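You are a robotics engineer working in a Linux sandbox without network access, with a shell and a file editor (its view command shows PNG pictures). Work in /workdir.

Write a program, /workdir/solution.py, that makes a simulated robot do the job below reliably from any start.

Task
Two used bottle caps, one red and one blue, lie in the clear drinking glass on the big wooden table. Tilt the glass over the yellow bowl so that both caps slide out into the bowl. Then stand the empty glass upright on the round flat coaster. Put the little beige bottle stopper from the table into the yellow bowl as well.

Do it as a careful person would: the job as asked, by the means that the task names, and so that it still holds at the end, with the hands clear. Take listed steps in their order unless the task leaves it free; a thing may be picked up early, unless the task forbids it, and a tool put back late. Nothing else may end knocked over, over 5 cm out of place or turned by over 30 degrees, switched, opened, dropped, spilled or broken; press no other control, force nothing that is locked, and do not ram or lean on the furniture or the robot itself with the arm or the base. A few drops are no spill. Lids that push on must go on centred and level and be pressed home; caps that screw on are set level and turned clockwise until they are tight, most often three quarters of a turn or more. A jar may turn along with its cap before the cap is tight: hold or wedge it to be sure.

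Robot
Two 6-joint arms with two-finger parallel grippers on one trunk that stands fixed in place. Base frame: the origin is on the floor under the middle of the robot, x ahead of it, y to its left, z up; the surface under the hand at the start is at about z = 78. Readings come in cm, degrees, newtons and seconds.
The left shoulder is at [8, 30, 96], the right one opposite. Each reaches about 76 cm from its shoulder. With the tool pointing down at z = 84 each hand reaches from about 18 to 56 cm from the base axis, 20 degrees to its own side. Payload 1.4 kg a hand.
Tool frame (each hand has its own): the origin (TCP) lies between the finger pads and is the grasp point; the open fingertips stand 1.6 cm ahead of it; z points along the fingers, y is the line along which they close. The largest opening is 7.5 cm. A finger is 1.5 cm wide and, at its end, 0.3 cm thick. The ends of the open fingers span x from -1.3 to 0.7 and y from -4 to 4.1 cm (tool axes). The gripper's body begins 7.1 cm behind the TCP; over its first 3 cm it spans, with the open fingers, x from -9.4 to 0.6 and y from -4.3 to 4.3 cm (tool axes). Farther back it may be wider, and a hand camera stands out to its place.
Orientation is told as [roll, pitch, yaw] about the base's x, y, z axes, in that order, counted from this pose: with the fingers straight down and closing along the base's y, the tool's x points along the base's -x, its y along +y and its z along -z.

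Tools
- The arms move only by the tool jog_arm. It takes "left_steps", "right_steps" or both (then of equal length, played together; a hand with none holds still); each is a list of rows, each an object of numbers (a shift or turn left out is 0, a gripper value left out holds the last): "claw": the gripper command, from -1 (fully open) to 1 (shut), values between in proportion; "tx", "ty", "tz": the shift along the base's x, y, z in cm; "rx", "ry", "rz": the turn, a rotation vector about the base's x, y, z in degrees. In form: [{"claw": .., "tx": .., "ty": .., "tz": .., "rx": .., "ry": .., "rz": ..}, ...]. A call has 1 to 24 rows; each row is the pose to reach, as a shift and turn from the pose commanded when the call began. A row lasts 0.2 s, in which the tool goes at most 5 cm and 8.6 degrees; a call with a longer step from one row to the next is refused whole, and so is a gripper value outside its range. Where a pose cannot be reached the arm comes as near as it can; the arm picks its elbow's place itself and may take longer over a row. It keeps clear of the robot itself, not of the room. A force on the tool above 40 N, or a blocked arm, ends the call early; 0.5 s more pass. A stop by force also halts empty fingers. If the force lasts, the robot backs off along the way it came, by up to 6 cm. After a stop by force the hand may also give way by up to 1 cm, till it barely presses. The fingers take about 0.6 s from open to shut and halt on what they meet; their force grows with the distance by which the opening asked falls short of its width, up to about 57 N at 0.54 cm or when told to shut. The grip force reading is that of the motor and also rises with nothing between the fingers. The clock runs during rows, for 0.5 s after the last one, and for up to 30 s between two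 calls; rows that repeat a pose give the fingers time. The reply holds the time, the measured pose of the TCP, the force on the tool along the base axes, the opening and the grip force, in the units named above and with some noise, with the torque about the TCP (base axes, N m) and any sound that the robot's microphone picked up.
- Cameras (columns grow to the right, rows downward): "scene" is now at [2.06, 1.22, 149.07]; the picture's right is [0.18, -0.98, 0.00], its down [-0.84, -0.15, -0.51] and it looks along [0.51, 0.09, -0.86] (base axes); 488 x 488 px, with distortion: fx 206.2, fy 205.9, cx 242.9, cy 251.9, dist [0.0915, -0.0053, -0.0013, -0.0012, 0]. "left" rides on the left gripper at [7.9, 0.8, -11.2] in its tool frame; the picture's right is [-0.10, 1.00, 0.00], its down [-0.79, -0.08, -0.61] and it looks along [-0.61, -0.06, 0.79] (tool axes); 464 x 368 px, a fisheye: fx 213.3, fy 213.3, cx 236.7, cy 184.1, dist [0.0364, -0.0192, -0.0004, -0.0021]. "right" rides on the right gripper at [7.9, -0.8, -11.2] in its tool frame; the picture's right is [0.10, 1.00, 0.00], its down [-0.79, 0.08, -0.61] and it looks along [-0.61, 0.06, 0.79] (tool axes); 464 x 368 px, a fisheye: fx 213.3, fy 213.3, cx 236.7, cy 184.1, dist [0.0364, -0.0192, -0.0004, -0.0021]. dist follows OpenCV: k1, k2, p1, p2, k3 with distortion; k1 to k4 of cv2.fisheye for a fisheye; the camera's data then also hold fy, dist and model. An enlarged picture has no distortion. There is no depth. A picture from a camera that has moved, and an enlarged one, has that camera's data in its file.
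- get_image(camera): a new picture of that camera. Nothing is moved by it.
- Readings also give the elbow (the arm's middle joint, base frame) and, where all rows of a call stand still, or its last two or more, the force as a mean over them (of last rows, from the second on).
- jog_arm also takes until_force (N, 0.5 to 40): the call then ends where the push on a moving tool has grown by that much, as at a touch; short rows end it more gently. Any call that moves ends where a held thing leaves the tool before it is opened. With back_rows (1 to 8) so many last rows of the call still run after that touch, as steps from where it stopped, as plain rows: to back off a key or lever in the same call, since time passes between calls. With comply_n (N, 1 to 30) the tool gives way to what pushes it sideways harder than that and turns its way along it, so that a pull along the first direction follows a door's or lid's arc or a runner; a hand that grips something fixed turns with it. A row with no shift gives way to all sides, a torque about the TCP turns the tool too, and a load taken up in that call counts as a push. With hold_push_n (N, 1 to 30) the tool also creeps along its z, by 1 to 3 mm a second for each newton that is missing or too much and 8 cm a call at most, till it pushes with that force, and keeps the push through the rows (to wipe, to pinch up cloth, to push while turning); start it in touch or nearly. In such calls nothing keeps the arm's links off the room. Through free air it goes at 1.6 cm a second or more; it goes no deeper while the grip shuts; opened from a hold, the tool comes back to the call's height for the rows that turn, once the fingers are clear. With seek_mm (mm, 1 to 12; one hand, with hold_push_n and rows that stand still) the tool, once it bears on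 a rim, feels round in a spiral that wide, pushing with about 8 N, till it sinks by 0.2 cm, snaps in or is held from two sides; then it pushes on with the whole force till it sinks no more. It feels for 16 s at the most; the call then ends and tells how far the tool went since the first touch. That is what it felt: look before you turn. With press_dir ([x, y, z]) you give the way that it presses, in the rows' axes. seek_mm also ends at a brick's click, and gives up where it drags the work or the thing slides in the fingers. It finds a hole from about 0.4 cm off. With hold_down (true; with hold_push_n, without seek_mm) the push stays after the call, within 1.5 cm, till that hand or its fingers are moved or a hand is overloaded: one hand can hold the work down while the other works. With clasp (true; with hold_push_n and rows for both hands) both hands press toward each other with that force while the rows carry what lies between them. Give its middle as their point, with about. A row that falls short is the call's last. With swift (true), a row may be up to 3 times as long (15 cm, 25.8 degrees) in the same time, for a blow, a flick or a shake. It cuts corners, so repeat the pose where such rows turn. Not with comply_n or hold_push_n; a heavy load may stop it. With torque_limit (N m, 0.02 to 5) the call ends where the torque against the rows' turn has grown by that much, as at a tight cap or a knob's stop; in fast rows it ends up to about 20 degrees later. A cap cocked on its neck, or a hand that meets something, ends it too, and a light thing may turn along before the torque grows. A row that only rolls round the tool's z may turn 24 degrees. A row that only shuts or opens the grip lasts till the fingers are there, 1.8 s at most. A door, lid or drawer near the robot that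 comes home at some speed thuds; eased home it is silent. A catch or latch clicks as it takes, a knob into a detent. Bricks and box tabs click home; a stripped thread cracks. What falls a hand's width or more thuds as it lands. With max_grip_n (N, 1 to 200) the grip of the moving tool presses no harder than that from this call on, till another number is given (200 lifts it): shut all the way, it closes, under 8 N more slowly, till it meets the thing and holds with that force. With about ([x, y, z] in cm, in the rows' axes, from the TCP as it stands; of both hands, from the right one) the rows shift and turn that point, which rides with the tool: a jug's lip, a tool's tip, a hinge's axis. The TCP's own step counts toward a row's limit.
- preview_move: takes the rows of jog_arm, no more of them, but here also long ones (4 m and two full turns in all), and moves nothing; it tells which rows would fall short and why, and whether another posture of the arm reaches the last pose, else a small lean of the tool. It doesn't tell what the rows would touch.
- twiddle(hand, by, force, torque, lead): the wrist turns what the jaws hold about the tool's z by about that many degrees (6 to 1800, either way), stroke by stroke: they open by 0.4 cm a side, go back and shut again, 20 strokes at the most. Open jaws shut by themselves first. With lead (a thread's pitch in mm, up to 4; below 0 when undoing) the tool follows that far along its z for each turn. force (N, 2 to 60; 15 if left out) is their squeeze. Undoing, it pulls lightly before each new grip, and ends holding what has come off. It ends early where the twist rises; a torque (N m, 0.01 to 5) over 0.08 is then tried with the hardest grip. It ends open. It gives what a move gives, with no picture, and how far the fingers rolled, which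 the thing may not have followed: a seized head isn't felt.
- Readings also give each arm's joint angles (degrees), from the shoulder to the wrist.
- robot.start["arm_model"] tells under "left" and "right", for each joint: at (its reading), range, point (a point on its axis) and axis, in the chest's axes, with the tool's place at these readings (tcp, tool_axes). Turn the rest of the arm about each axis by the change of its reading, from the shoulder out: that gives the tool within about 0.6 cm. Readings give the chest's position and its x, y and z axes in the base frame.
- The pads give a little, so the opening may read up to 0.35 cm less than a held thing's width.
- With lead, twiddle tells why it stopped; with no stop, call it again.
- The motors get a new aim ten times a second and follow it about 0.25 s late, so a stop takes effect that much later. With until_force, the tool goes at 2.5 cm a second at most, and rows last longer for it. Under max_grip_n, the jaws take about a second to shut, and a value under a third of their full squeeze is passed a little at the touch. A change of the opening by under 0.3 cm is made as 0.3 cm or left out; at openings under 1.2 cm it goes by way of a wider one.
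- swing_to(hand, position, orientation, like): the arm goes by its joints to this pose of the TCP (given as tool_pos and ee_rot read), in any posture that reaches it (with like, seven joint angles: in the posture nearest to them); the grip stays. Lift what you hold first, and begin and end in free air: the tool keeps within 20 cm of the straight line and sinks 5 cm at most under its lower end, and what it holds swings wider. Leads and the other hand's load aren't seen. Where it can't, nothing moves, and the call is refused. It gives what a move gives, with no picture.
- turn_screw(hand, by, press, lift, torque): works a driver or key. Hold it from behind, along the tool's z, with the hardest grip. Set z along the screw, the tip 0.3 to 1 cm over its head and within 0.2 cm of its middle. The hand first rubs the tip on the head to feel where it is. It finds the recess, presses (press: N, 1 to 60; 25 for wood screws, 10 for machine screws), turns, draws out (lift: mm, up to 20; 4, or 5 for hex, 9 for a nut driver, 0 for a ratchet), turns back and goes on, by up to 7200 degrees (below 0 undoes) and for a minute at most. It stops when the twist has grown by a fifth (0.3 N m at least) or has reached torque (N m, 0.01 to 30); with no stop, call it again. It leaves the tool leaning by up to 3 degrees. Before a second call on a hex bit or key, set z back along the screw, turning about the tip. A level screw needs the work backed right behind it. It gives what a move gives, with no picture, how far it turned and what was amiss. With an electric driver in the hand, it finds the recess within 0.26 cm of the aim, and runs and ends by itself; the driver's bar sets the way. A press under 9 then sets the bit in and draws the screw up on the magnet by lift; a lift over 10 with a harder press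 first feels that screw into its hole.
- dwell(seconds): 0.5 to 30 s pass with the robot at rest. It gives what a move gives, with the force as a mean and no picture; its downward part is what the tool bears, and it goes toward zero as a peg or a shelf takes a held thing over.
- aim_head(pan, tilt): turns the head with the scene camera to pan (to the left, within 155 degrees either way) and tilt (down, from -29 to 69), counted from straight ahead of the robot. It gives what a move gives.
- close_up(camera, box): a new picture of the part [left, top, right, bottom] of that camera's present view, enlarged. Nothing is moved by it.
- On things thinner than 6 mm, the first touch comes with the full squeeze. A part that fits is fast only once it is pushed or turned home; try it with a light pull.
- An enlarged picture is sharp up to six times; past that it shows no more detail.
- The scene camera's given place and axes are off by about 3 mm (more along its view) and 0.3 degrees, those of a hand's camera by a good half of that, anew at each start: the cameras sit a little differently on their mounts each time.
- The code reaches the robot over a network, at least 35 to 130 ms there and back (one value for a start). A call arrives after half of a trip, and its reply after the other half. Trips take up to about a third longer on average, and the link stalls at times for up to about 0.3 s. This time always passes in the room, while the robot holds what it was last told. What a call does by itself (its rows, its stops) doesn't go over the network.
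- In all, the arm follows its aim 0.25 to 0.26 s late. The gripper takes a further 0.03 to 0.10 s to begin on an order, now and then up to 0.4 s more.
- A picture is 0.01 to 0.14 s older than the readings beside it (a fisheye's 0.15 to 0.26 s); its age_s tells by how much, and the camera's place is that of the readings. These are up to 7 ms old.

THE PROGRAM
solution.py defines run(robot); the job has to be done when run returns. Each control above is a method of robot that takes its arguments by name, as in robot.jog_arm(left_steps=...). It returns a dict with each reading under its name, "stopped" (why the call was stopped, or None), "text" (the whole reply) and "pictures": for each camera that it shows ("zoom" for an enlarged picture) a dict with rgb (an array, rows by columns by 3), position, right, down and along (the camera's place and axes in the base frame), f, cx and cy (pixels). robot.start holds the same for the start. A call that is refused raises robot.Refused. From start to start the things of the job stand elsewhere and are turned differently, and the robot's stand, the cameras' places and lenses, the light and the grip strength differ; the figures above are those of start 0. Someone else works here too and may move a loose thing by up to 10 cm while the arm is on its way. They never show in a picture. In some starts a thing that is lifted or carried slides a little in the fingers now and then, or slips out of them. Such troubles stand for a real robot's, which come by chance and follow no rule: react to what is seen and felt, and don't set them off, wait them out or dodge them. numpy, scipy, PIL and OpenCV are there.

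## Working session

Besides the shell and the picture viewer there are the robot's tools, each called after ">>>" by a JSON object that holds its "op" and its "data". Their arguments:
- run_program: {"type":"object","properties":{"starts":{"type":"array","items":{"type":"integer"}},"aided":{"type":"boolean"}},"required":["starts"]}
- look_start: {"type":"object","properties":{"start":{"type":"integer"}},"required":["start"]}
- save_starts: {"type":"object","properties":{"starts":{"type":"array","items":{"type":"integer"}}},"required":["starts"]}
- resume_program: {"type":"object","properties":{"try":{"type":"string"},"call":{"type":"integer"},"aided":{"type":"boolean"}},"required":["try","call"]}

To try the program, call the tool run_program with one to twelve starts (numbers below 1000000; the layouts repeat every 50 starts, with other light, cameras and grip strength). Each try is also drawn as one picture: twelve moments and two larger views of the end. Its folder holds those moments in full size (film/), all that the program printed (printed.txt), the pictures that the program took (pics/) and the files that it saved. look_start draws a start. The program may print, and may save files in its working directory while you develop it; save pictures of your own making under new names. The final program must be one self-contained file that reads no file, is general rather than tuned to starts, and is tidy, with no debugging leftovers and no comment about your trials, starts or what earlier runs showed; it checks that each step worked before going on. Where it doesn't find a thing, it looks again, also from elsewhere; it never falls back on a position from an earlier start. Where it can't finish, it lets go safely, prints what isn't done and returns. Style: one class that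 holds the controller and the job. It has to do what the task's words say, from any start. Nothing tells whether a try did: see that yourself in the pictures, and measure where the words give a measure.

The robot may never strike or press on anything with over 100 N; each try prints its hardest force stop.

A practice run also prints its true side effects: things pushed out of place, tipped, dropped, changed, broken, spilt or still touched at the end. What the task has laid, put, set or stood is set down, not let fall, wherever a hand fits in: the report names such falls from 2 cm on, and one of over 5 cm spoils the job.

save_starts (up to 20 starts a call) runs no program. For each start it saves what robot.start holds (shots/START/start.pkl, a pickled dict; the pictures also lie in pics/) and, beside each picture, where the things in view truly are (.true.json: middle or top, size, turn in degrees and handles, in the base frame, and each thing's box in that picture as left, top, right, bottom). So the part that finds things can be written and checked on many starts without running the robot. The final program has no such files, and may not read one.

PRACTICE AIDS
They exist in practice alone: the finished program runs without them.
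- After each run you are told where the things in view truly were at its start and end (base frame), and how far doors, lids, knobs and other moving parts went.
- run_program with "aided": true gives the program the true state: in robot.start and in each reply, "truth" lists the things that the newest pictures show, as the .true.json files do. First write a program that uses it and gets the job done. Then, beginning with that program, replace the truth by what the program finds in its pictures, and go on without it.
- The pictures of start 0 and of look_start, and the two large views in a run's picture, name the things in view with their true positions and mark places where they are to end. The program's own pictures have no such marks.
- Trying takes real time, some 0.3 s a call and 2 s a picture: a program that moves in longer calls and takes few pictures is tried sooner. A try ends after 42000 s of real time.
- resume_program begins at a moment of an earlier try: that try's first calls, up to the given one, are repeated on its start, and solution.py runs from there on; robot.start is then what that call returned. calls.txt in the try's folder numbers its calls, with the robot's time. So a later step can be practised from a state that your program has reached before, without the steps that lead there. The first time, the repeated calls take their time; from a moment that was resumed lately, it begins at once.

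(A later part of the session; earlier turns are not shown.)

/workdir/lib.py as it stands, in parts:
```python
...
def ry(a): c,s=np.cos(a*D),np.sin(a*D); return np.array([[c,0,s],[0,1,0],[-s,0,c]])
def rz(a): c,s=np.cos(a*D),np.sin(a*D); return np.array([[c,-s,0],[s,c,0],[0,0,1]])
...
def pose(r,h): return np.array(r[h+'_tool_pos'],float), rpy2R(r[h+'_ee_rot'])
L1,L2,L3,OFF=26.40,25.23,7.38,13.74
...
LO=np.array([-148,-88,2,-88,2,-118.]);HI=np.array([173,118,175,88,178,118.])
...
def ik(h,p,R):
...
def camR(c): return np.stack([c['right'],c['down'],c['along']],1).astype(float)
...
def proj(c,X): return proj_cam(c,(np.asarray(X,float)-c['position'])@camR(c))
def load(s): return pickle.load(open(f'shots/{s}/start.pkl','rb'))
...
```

View /workdir/v/m0.png

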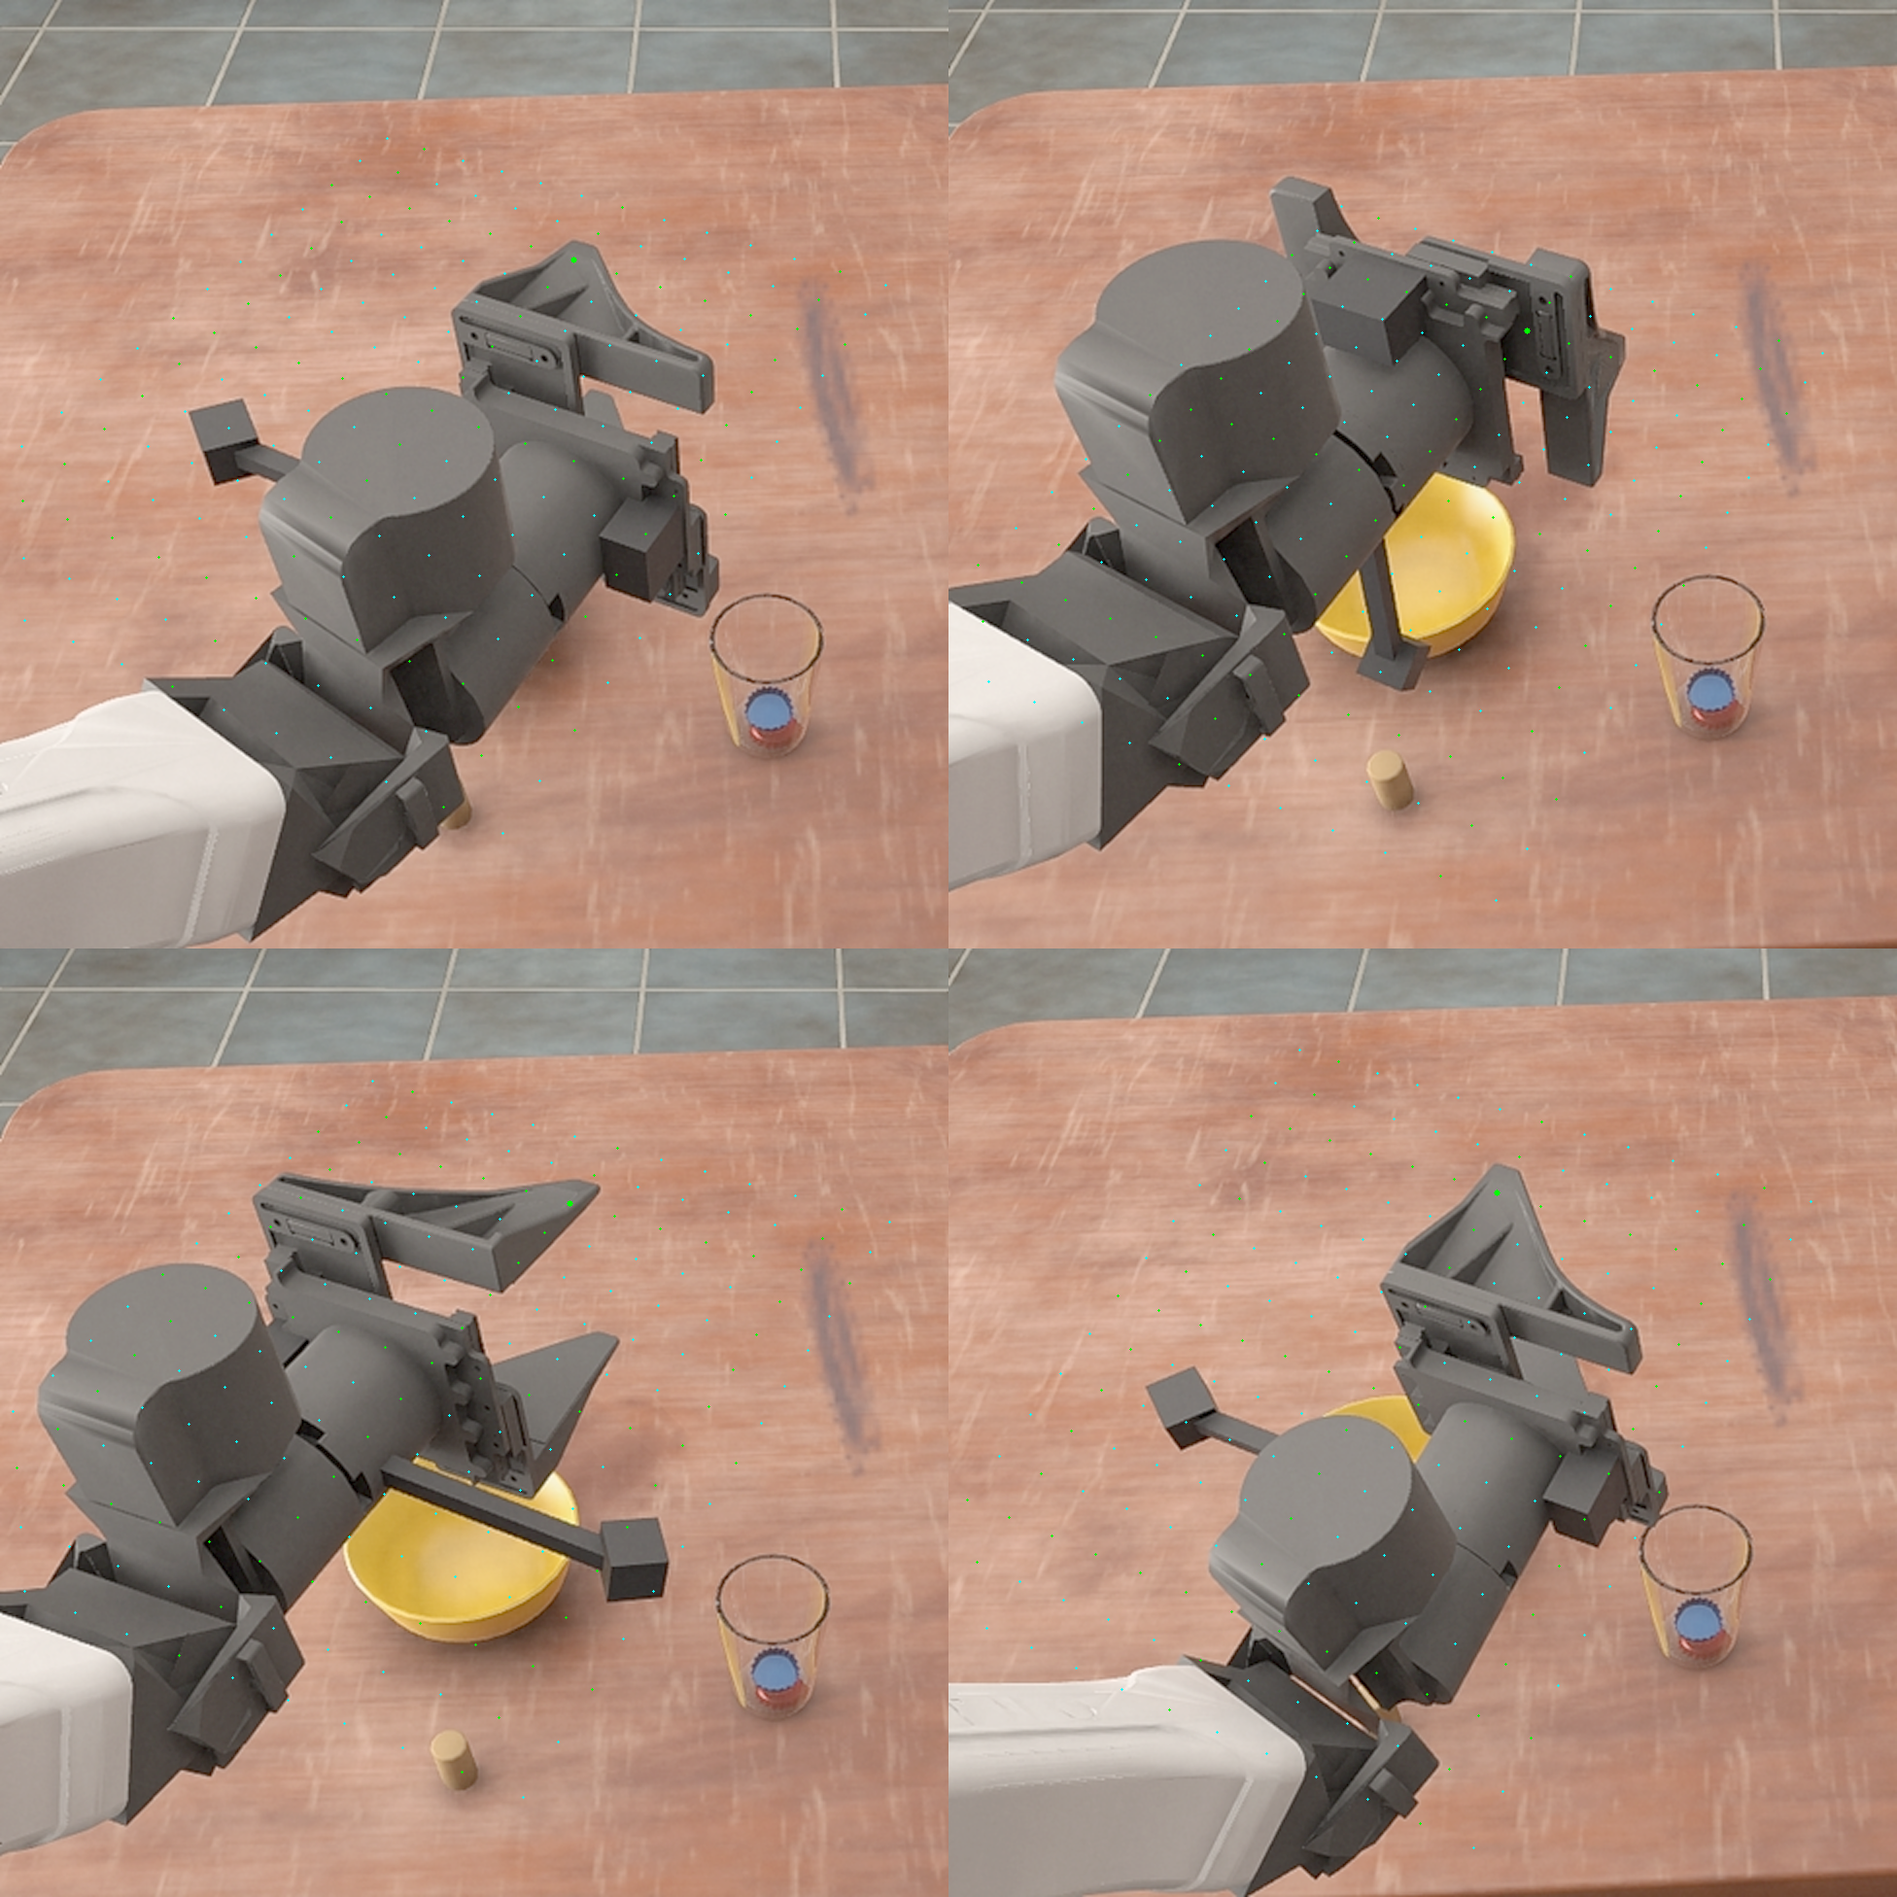

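View /workdir/v/m1.png

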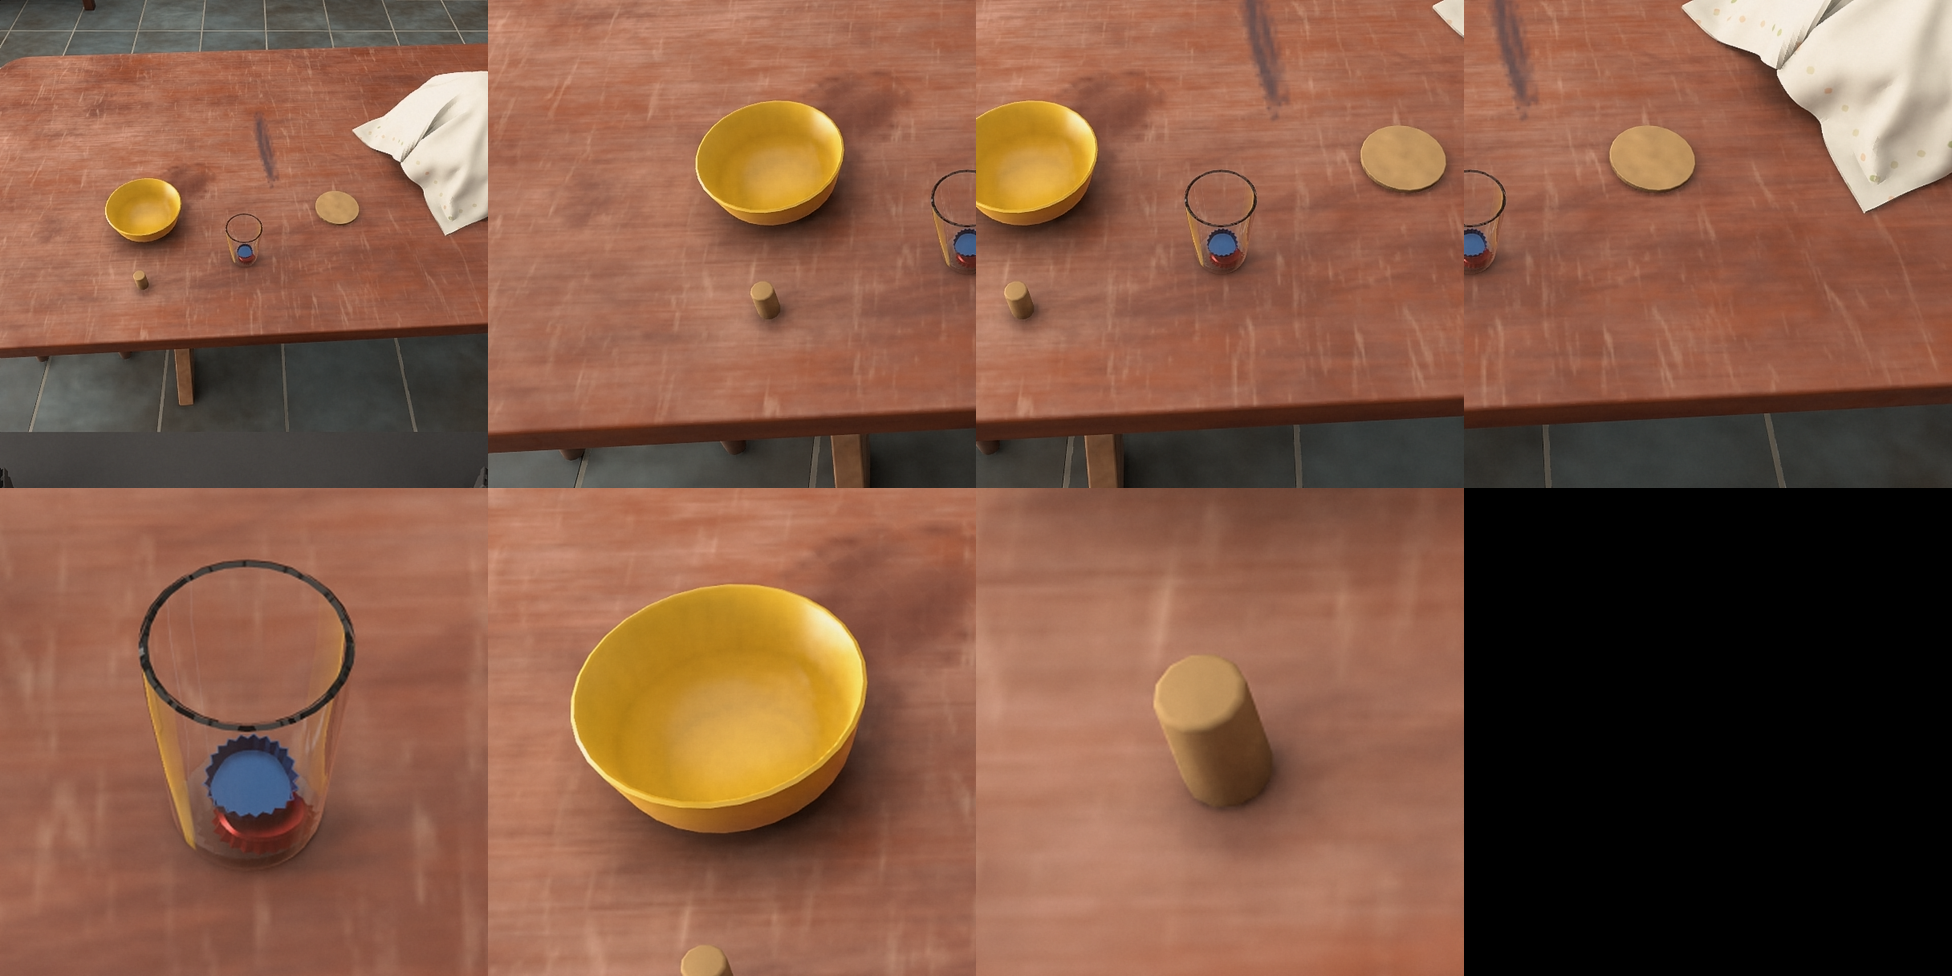

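View /workdir/v/m2.png

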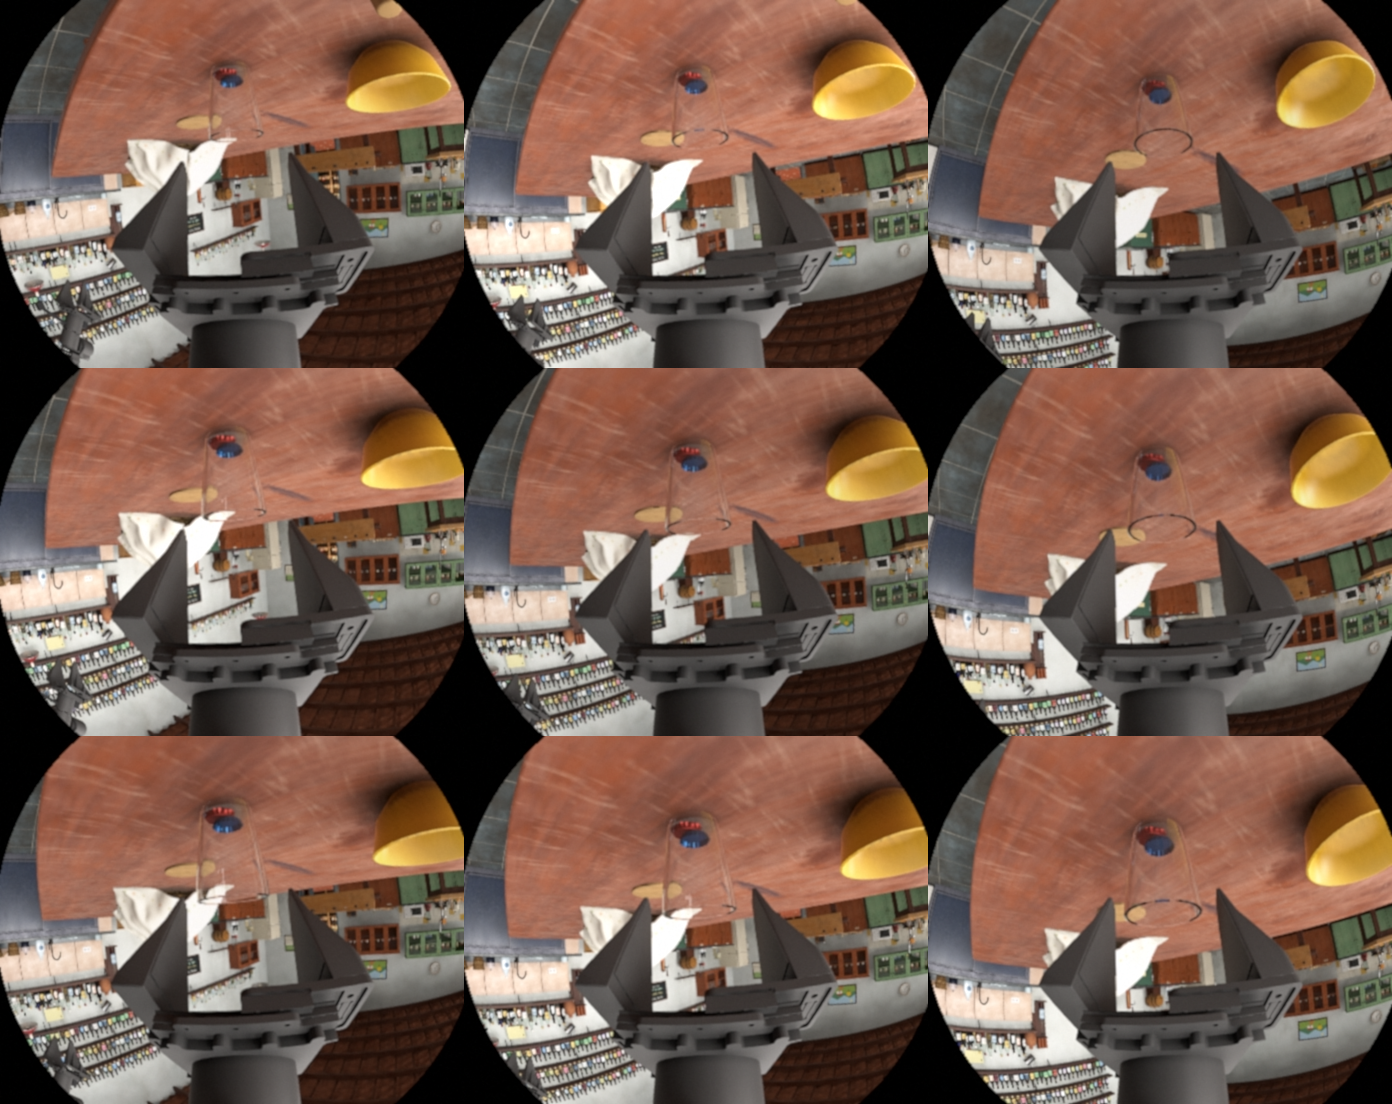

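```bash
cd /workdir; cat > t3.py <<'E'
from lib import *
from PIL import Image
log=pickle.load(open('runs/004_start0/log.pkl','rb'))
def pics(tag): return [(list(r['pictures'].values())[0],st) for n,r,st in log if n==tag]
ims=[]
G=pics('grip'); S=30
for i,yy in((2,-3.75),(2,3.75),(3,3.75)):
    c,st=G[i]; p,R=pose(st,'left'); up=np.sign(R[2,1])
    x,z=np.meshgrid(np.arange(-12,6,1/S),np.arange(4,-12,-1/S))
    X=p+np.stack([x,0*x+yy*up,z],-1)@R.T
    u=proj(c,X).astype(np.float32)
    im=cv2.remap(c['rgb'],u[...,0],u[...,1],cv2.INTER_CUBIC); im=(255*(im/255.)**0.6).astype(np.uint8)
    for a in range(-12,6):
        for b in range(-11,5): cv2.circle(im,((a+12)*S,(4-b)*S),3 if a==b==0 else 1,(0,255,255) if a%5 and b%5 else (0,255,0),-1)
    ims.append(im)
c,_=pics('glass')[0]; im=c['rgb'].copy(); a=np.linspace(0,2*np.pi,60)
for r,z in((3.4,87.3),(2.4,78),(2.9,82.65)):
    for u in proj(c,np.stack([51+r*np.cos(a),r*np.sin(a),z+0*a],1)): cv2.circle(im,(int(round(u[0])),int(round(u[1]))),1,(0,255,255),-1)
c,_=pics('bowl')[0]; im2=c['rgb'].copy()
for r,z in((7.3,84.1),(5,78),(3,78.5)):
    for u in proj(c,np.stack([59.2+r*np.cos(a),20.1+r*np.sin(a),z+0*a],1)): cv2.circle(im2,(int(round(u[0])),int(round(u[1]))),1,(0,255,255),-1)
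top=np.hstack(ims); bot=np.zeros((488,top.shape[1],3),np.uint8); bot[:,:976]=np.hstack([im,im2])
c,_=pics('hand')[0]; bot[:,976:976+488]=cv2.resize(c['rgb'][20:150,334:464],(488,488),interpolation=cv2.INTER_CUBIC)[::-1,::-1]
Image.fromarray(np.vstack([top,bot])).save('v/m0.png')
E
python3 t3.py
```

```text
(no output)
```

View /workdir/v/m0.png

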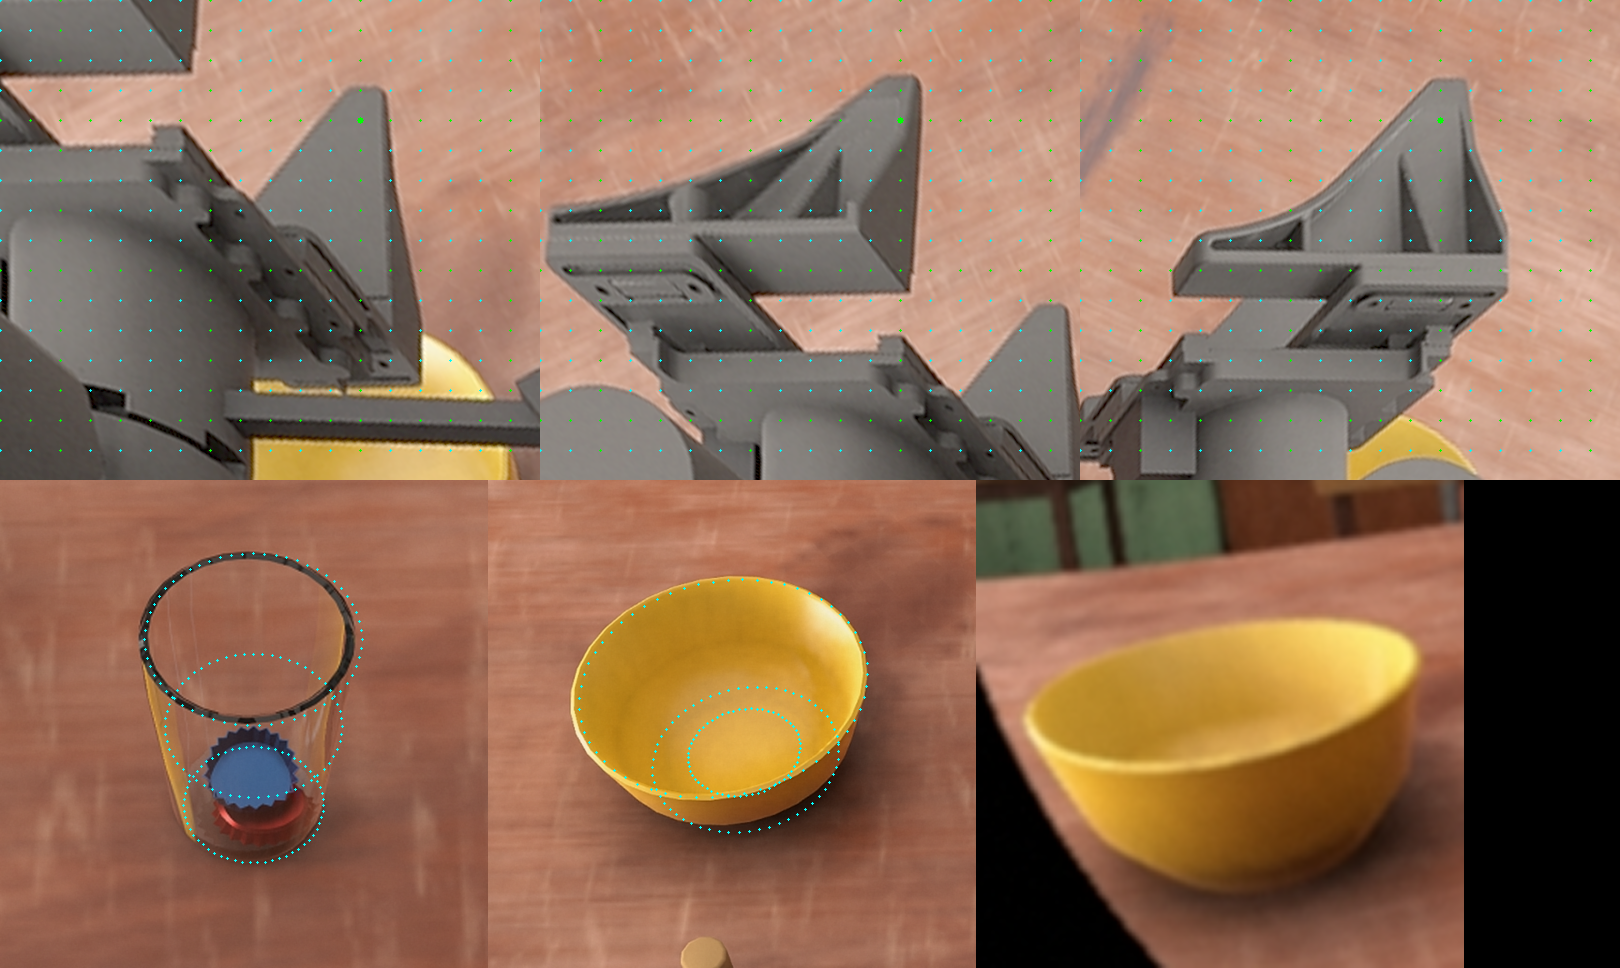

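```bash
cd /workdir; cat > t4.py <<'E'
from lib import *
def toolR(yaw,pitch,roll=0): return rz(yaw)@ry(90+pitch)@rz(roll)
def handpts(g):
    P=[]
    for s in(1,-1):
        for x,z,t in[(0.7,1.6,.3),(-.5,1.6,.3),(-2.1,-.5,.9),(-3.8,-2.5,1.5),(-6,-3.6,1.9),(-8,-4.5,2.2),(-8.9,-5.8,2.6),(-8.9,-7.1,2.6),(.7,-2,1.5),(.7,-5.8,2.6),(.7,-7.1,2.6),(-4,-7.1,2.6)]:
            P+= [(x,s*g/2,z),(x,s*(g/2+t),z)]
    for x in(-9.4,-4.4,.6):
        for y in(-4.3,0,4.3):
            for z in(-7.1,-9): P.append((x,y,z))
    for z in(-11,-14,-17,-20):
        for a in range(0,360,45): P.append((-4.4+3*np.cos(a*D),3*np.sin(a*D),z))
    for dx in(-1.5,1.5):
        for dy in(-1.5,1.5):
            for dz in(-1.5,1.5): P.append((8.6+dx,.7+dy,-12.1+dz))
    return np.array(P)
H=handpts(6.3)
def margin(q): return -99 if q is None else min((q-LO).min(),(HI-q).min(),q[2]-OFF-18)
for al in (25,33,40):
  g=np.array([-np.cos(al*D),0,-np.sin(al*D)]); far=np.array([-np.sin(al*D),0,np.cos(al*D)])
  rim=np.array([0,0,.6])+g*5.2
  for th in (110,125):
    print('alpha',al,'theta',th)
    for dist in (38,45,52,58,63,68,72,76):
      best=[]
      for psi in range(-90,91,10):
        lipd=far*np.cos(psi*D)+np.array([0,1,0])*np.sin(psi*D); lip=rim+3.35*lipd
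        T=np.stack([lipd,np.cross(g,lipd),g],1)
        for az in range(0,360,10):
            R=rz(az)@ry(th)@T.T
            c=np.array([6+dist,30,0]); out=np.array([np.cos(az*D),np.sin(az*D),0])
            L=c-2*out
            X=L+(H-lip)@R.T; r=np.hypot(*(X[:,:2]-c[:2]).T)
            floor=np.where(r<4,80,np.where(r<9,84.1,78))+1
            zl=max((floor-X[:,2]).max(),84)
            q=ik('left',L+[0,0,zl]-R@lip,R)
            if margin(q)>3: best.append((round(zl,1),-round(margin(q)),psi,az,q.round().tolist()))
      best.sort(); print('  ',dist,len(best),best[:1])
for al in (25,33,40):
    print(al,[d for d in range(25,80) if margin(ik('left',np.array([6+d,30,82.5]),toolR(0,al)))>2][::-1][:1])
E
python3 t4.py
```

```text
alpha 25 theta 110
   38 124 [(84, -41, -10, 270, [15.0, 31.0, 104.0, 47.0, 136.0, -74.0])]
   45 114 [(np.float64(84.0), -38, -20, 280, [13.0, 43.0, 85.0, 50.0, 139.0, -66.0])]
   52 104 [(np.float64(84.0), -34, -20, 270, [11.0, 51.0, 72.0, 42.0, 137.0, -84.0])]
   58 100 [(np.float64(84.0), -18, -20, 260, [9.0, 59.0, 58.0, 37.0, 133.0, -100.0])]
   63 80 [(np.float64(84.0), -4, -20, 250, [7.0, 68.0, 41.0, 36.0, 127.0, -114.0])]
   68 54 [(np.float64(86.8), -11, -50, 270, [8.0, 71.0, 42.0, 10.0, 133.0, -104.0])]
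   72 30 [(np.float64(87.6), -5, -60, 260, [5.0, 75.0, 40.0, -7.0, 119.0, -113.0])]
   76 0 []
alpha 25 theta 125
   38 76 [(84, -29, 0, 100, [-19.0, 41.0, 98.0, 57.0, 31.0, 72.0])]
   45 56 [(84, -25, 0, 100, [-16.0, 53.0, 75.0, 63.0, 31.0, 77.0])]
   52 40 [(84, -16, 0, 110, [-14.0, 57.0, 67.0, 46.0, 31.0, 102.0])]
   58 22 [(np.float64(84.7), -3, -10, 250, [12.0, 60.0, 61.0, 30.0, 146.0, -115.0])]
   63 18 [(np.float64(87.3), -5, -40, 270, [11.0, 63.0, 60.0, 5.0, 148.0, -113.0])]
   68 4 [(np.float64(90.1), -11, -90, 210, [-9.0, 85.0, 46.0, -62.0, 43.0, -107.0])]
   72 0 []
   76 0 []
alpha 33 theta 110
   38 104 [(84, -35, 0, 100, [-16.0, 37.0, 101.0, 51.0, 37.0, 80.0])]
   45 88 [(84, -31, 0, 100, [-14.0, 49.0, 78.0, 57.0, 37.0, 84.0])]
   52 92 [(84, -14, 0, 110, [-12.0, 56.0, 65.0, 48.0, 38.0, 104.0])]
   58 82 [(np.float64(84.4), -7, -10, 250, [10.0, 63.0, 54.0, 38.0, 139.0, -111.0])]
   63 70 [(np.float64(86.2), -12, -30, 260, [9.0, 67.0, 46.0, 26.0, 139.0, -106.0])]
   68 44 [(np.float64(87.7), -5, -50, 260, [7.0, 70.0, 49.0, -3.0, 132.0, -113.0])]
   72 20 [(np.float64(88.7), -11, -90, 240, [-0.0, 84.0, 45.0, -50.0, 91.0, -107.0])]
   76 0 []
alpha 33 theta 125
   38 48 [(np.float64(85.2), -22, 0, 100, [-20.0, 44.0, 95.0, 64.0, 24.0, 64.0])]
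   45 40 [(np.float64(85.2), -20, 0, 110, [-17.0, 45.0, 93.0, 35.0, 22.0, 98.0])]
   52 24 [(np.float64(85.2), -14, 0, 110, [-15.0, 57.0, 69.0, 41.0, 23.0, 104.0])]
   58 14 [(np.float64(86.9), -7, -20, 260, [13.0, 61.0, 63.0, 21.0, 156.0, -111.0])]
   63 16 [(np.float64(89.9), -16, -80, 180, [-12.0, 84.0, 49.0, -72.0, 23.0, -97.0])]
   68 6 [(np.float64(89.9), -5, -80, 200, [-9.0, 82.0, 50.0, -58.0, 45.0, -113.0])]
   72 0 []
   76 0 []
alpha 40 theta 110
   38 84 [(np.float64(84.7), -29, 0, 100, [-17.0, 40.0, 100.0, 53.0, 31.0, 76.0])]
   45 72 [(np.float64(84.7), -28, 0, 100, [-15.0, 51.0, 77.0, 59.0, 30.0, 81.0])]
   52 54 [(np.float64(84.7), -13, 0, 110, [-13.0, 57.0, 68.0, 43.0, 31.0, 105.0])]
   58 54 [(np.float64(85.6), -5, -10, 250, [11.0, 63.0, 56.0, 33.0, 146.0, -113.0])]
   63 56 [(np.float64(87.3), -10, -30, 260, [10.0, 70.0, 42.0, 24.0, 146.0, -108.0])]
   68 30 [(np.float64(88.5), -12, -80, 190, [-8.0, 83.0, 45.0, -46.0, 43.0, -106.0])]
   72 12 [(np.float64(88.5), -7, -80, 220, [-2.0, 84.0, 42.0, -41.0, 78.0, -111.0])]
   76 0 []
alpha 40 theta 125
   38 32 [(np.float64(86.5), -14, 0, 100, [-20.0, 49.0, 91.0, 74.0, 18.0, 55.0])]
   45 22 [(np.float64(86.5), -13, 0, 110, [-17.0, 45.0, 95.0, 30.0, 15.0, 100.0])]
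   52 18 [(np.float64(86.5), -9, 0, 110, [-15.0, 57.0, 73.0, 32.0, 16.0, 109.0])]
   58 12 [(np.float64(86.5), -4, 0, 110, [-13.0, 72.0, 42.0, 42.0, 16.0, 114.0])]
   63 14 [(np.float64(90.0), -10, -70, 170, [-12.0, 80.0, 55.0, -68.0, 23.0, -108.0])]
   68 10 [(np.float64(90.3), -6, -80, 200, [-7.0, 82.0, 52.0, -63.0, 53.0, -112.0])]
   72 0 []
   76 0 []
25 [72]
33 [70]
40 [68]
```

```bash
cd /workdir; cat > reg.py <<'E'
from lib import *
from scipy.optimize import least_squares
TABLE=78.0
X0,Y0,CELL,NX,NY=20.,-65.,0.125,720,1040
def grid(z=TABLE):
    x,y=np.meshgrid(X0+CELL*np.arange(NX),Y0+CELL*np.arange(NY),indexing='ij')
    return np.stack([x,y,np.full_like(x,z)],-1)
def sample(c,X,img=None):
    img=c['rgb'] if img is None else img
    u=proj(c,X).astype(np.float32)
    ok=(u[...,0]>1)&(u[...,0]<img.shape[1]-2)&(u[...,1]>1)&(u[...,1]<img.shape[0]-2)
    return cv2.remap(img.astype(np.float32),u[...,0],u[...,1],cv2.INTER_LINEAR),ok
def woodmask(rgb):
    f=cv2.GaussianBlur(rgb.astype(np.float32),(0,0),1.2)+4
    rg=np.log(f[...,0]/f[...,1]); gb=np.log(f[...,1]/f[...,2])
    m=(rg>0.17)&(gb<0.75*rg+0.08)&(f[...,0]>60)&(gb>-0.12)
    return m
def grain(rgb,ok,lo=0.9,hi=7):
    g=np.log(rgb[...,0]*0.3+rgb[...,1]*0.5+rgb[...,2]*0.2+8); w=ok.astype(np.float32)
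    def sm(a,s): return cv2.GaussianBlur(a*w,(0,0),s)/(cv2.GaussianBlur(w,(0,0),s)+1e-4)
    d=sm(g,lo)-sm(g,hi)
    return (np.clip(d/(np.sqrt(sm(d*d,hi*2))+0.004),-3,3)*w).astype(np.float32)
def build(pics):
    G=grid(); acc=np.zeros((NX,NY),np.float32); W=acc.copy()
    for c in pics:
        rgb,ok=sample(c,G); ok&=woodmask(rgb); ok=cv2.erode(ok.astype(np.uint8),np.ones((7,7)))>0
        w=ok*np.float32(c['f']/500)**4
        acc+=grain(rgb,ok)*w; W+=w
    return acc/(W+1e-6)
def moved(c,v):
    R=Rot.from_rotvec(v[3:]*D).as_matrix(); o=dict(c); o['position']=c['position']+v[:3]
    for k in('right','down','along'): o[k]=R@c[k]
    return o
def matches(M,c,img,mask,search,half,step):
    foot=c['position'][:2]+c['along'][:2]*8; H=c['position'][2]-TABLE
    n=int(min(32,2.2*H+4)/CELL); i0,j0=((foot-[X0,Y0])/CELL).astype(int)
    a,b=max(i0-n,0),max(j0-n,0); G=GRID[a:i0+n,b:j0+n]; Mm=M[a:i0+n,b:j0+n]
    rgb,ok=sample(c,G,img); ok&=sample(c,G,mask)[0]>0.99
    ok&=np.linalg.norm(G-c['position'],axis=-1)<3.2*H
    F=grain(rgb,ok); out=[]
    e=half+search
    for i in range(e,F.shape[0]-e,step):
        for j in range(e,F.shape[1]-e,step):
            if ok[i-half:i+half+1,j-half:j+half+1].mean()<0.75: continue
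            S=cv2.matchTemplate(Mm[i-e:i+e+1,j-e:j+e+1],F[i-half:i+half+1,j-half:j+half+1],cv2.TM_CCORR_NORMED)
            _,s,_,(v,u)=cv2.minMaxLoc(S)
            if s<0.25 or not(0<u<2*search and 0<v<2*search): continue
            du=(S[u+1,v]-S[u-1,v])/(2*(2*s-S[u+1,v]-S[u-1,v])+1e-9); dv=(S[u,v+1]-S[u,v-1])/(2*(2*s-S[u,v+1]-S[u,v-1])+1e-9)
            out.append([*G[i,j],*(G[i,j]+[CELL*(u+du-search),CELL*(v+dv-search),0]),s])
    return np.array(out).reshape(-1,7),F,Mm
GRID=grid()
rng=np.random.default_rng(0)
def solve(c,m,tol):
    rays=m[:,:3]-c['position']; rng_=np.linalg.norm(rays,axis=1); rays/=rng_[:,None]
    def res(v):
        d=Rot.from_rotvec(v[3:]*D).apply(rays); o=c['position']+v[:3]
        t=(TABLE-o[2])/np.minimum(d[:,2],-0.05)
        return o[:2]+d[:,:2]*t[:,None]-m[:,3:5]
    r0=res(np.zeros(6)); J=np.stack([(res(e*0.01)-r0)/0.01 for e in np.eye(6)],-1)
    best=None; prior=np.diag([1/1.5]*3+[1/4]*3)*0.1
    for k in range(400):
        i=rng.choice(len(m),3,replace=False); A=J[i].reshape(-1,6)
        v=-np.linalg.solve(A.T@A+prior**2,A.T@r0[i].ravel())
        sc=(m[:,6]*np.exp(-(np.linalg.norm(r0+J@v,axis=1)/tol)**2)).sum()
        if best is None or sc>best[0]: best=(sc,v)
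    v=least_squares(lambda v:np.r_[(res(v)*m[:,6:7]).ravel(),prior@v*0.1],best[1],loss='cauchy',f_scale=tol/4).x
    e=np.linalg.norm(res(v),axis=1)
    return v,e
def register(M,c,verbose=False):
    img=c['rgb']; mask=cv2.erode(woodmask(img).astype(np.uint8),np.ones((5,5))).astype(np.float32)
    for search,half,step,tol in((28,16,16,0.5),(10,16,16,0.25),(5,16,12,0.2)):
        m,F,Mm=matches(M,c,img,mask,search,half,step)
        if len(m)<8: return None
        v,e=solve(c,m,tol); c=moved(c,v)
        if verbose: print('    ',len(m),(e<tol).sum(),np.median(m[:,6]).round(2),np.median(e).round(3),v.round(2))
    return c,(e<tol).sum(),len(m),F,Mm
def toolerr(c0,c1,p,R):
    dR=camR(c1)@np.linalg.inv(camR(c0)); p1=c1['position']+dR@(p-c0['position'])
    return p1-p, Rot.from_matrix(dR).as_rotvec(degrees=True)
if __name__=='__main__':
    import time
    from PIL import Image
    log=pickle.load(open('runs/004_start0/log.pkl','rb'))
    def pics(tag): return [(list(r['pictures'].values())[0],st) for n,r,st in log if n==tag]
    M=build([c for c,_ in pics('mosaic')])
    L=[('left',log[0][1]['pictures']['left'],log[0][1]),('right',log[0][1]['pictures']['right'],log[0][1])]+[('left',c,st) for c,st in pics('hand')]
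    for k,(h,c,st) in enumerate(L):
        t=time.time(); o=register(M,c,True)
        if o is None: print('fail'); continue
        dp,dr=toolerr(c,o[0],*pose(st,h)); print(h,dp.round(2),dr.round(2),o[1:3],round(time.time()-t,2))
        if k==6: Image.fromarray((128+40*np.hstack([o[3],o[4]])).clip(0,255).astype(np.uint8)).save('v/m0.png')
E
python3 reg.py
```

```text
     232 192 0.9 0.036 [0.02 0.22 0.43 1.08 0.86 0.5 ]
     225 198 0.91 0.029 [ 0.02  0.    0.03 -0.    0.06  0.  ]
     397 357 0.91 0.03 [ 0.   -0.    0.    0.    0.01  0.  ]
left [-0.14  0.51  0.32] [1.08 0.93 0.51] (np.int64(357), 397) 0.42
     193 168 0.78 0.095 [-0.86 -0.3  -0.32  0.26 -4.68  2.86]
     215 201 0.85 0.039 [-0.05 -0.05 -0.06  0.03 -0.18  0.1 ]
     397 359 0.85 0.04 [-0.02 -0.   -0.02  0.01 -0.06  0.02]
right [-0.04  0.13  0.31] [ 0.29 -4.93  2.99] (np.int64(359), 397) 0.38
     167 142 0.86 0.062 [-0.39  0.71 -0.39  0.99  0.63  0.9 ]
     188 164 0.88 0.033 [ 0.02 -0.04  0.07  0.11  0.16  0.06]
     329 288 0.88 0.033 [-0.01 -0.02  0.01  0.03 -0.01  0.03]
left [-0.24  0.85 -0.62] [1.13 0.78 0.99] (np.int64(288), 329) 0.32
     203 163 0.87 0.058 [-0.38  0.6  -0.2   1.16  0.5   0.9 ]
     215 169 0.88 0.035 [-0.01 -0.02  0.03  0.05  0.04  0.04]
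     353 304 0.89 0.032 [ 0.   -0.    0.02  0.02  0.02 -0.  ]
left [-0.28  0.81 -0.43] [1.24 0.57 0.94] (np.int64(304), 353) 0.37
     213 176 0.89 0.041 [-0.37  0.59 -0.07  1.37  0.26  0.83]
     228 195 0.9 0.033 [ 0.03 -0.04  0.06  0.08  0.13  0.05]
     386 342 0.91 0.026 [ 0.    0.    0.   -0.    0.01 -0.01]
left [-0.25  0.83 -0.28] [1.44 0.39 0.87] (np.int64(342), 386) 0.38
     188 144 0.84 0.073 [-0.34  0.71 -0.37  0.93  0.69  0.84]
     191 171 0.88 0.038 [ 0.   -0.07  0.08  0.17  0.16  0.12]
     337 303 0.88 0.033 [ 0.   -0.01  0.01  0.02  0.01  0.  ]
left [-0.21  0.83 -0.61] [1.13 0.85 0.97] (np.int64(303), 337) 0.36
     221 165 0.87 0.047 [-0.33  0.65 -0.25  0.9   0.04  1.04]
     219 186 0.87 0.035 [ 0.02 -0.01  0.04  0.04  0.1   0.01]
     378 334 0.88 0.032 [ 0.    0.    0.    0.    0.01 -0.  ]
left [-0.17  0.88 -0.37] [0.94 0.16 1.04] (np.int64(334), 378) 0.4
     237 187 0.87 0.049 [-0.34  0.58 -0.06  1.34  0.35  0.93]
     243 197 0.89 0.034 [ 0.02 -0.01  0.04  0.05  0.11  0.02]
     410 367 0.9 0.029 [-0.   -0.    0.01  0.01  0.01  0.  ]
left [-0.23  0.86 -0.28] [1.41 0.46 0.96] (np.int64(367), 410) 0.39
     165 133 0.85 0.068 [-0.3   0.77 -0.35  0.92  0.72  1.05]
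     156 140 0.89 0.032 [ 0.   -0.05  0.06  0.16  0.14  0.09]
     290 270 0.89 0.028 [-0.01 -0.01 -0.    0.01 -0.    0.01]
left [-0.15  0.95 -0.6 ] [1.09 0.85 1.15] (np.int64(270), 290) 0.32
     229 174 0.84 0.068 [-0.32  0.65 -0.2   1.16  0.58  0.99]
     217 189 0.87 0.036 [-0.   -0.03  0.04  0.07  0.09  0.07]
     371 344 0.89 0.034 [-0.   -0.    0.01  0.01  0.02  0.02]
left [-0.2   0.87 -0.46] [1.25 0.69 1.07] (np.int64(344), 371) 0.39
     255 184 0.85 0.062 [-0.3   0.62 -0.07  1.28  0.38  0.89]
     259 200 0.88 0.044 [ 0.01 -0.03  0.04  0.07  0.09  0.06]
     410 363 0.9 0.032 [ 0.   -0.    0.02  0.02  0.03  0.  ]
left [-0.2   0.88 -0.29] [1.38 0.5  0.95] (np.int64(363), 410) 0.41
```

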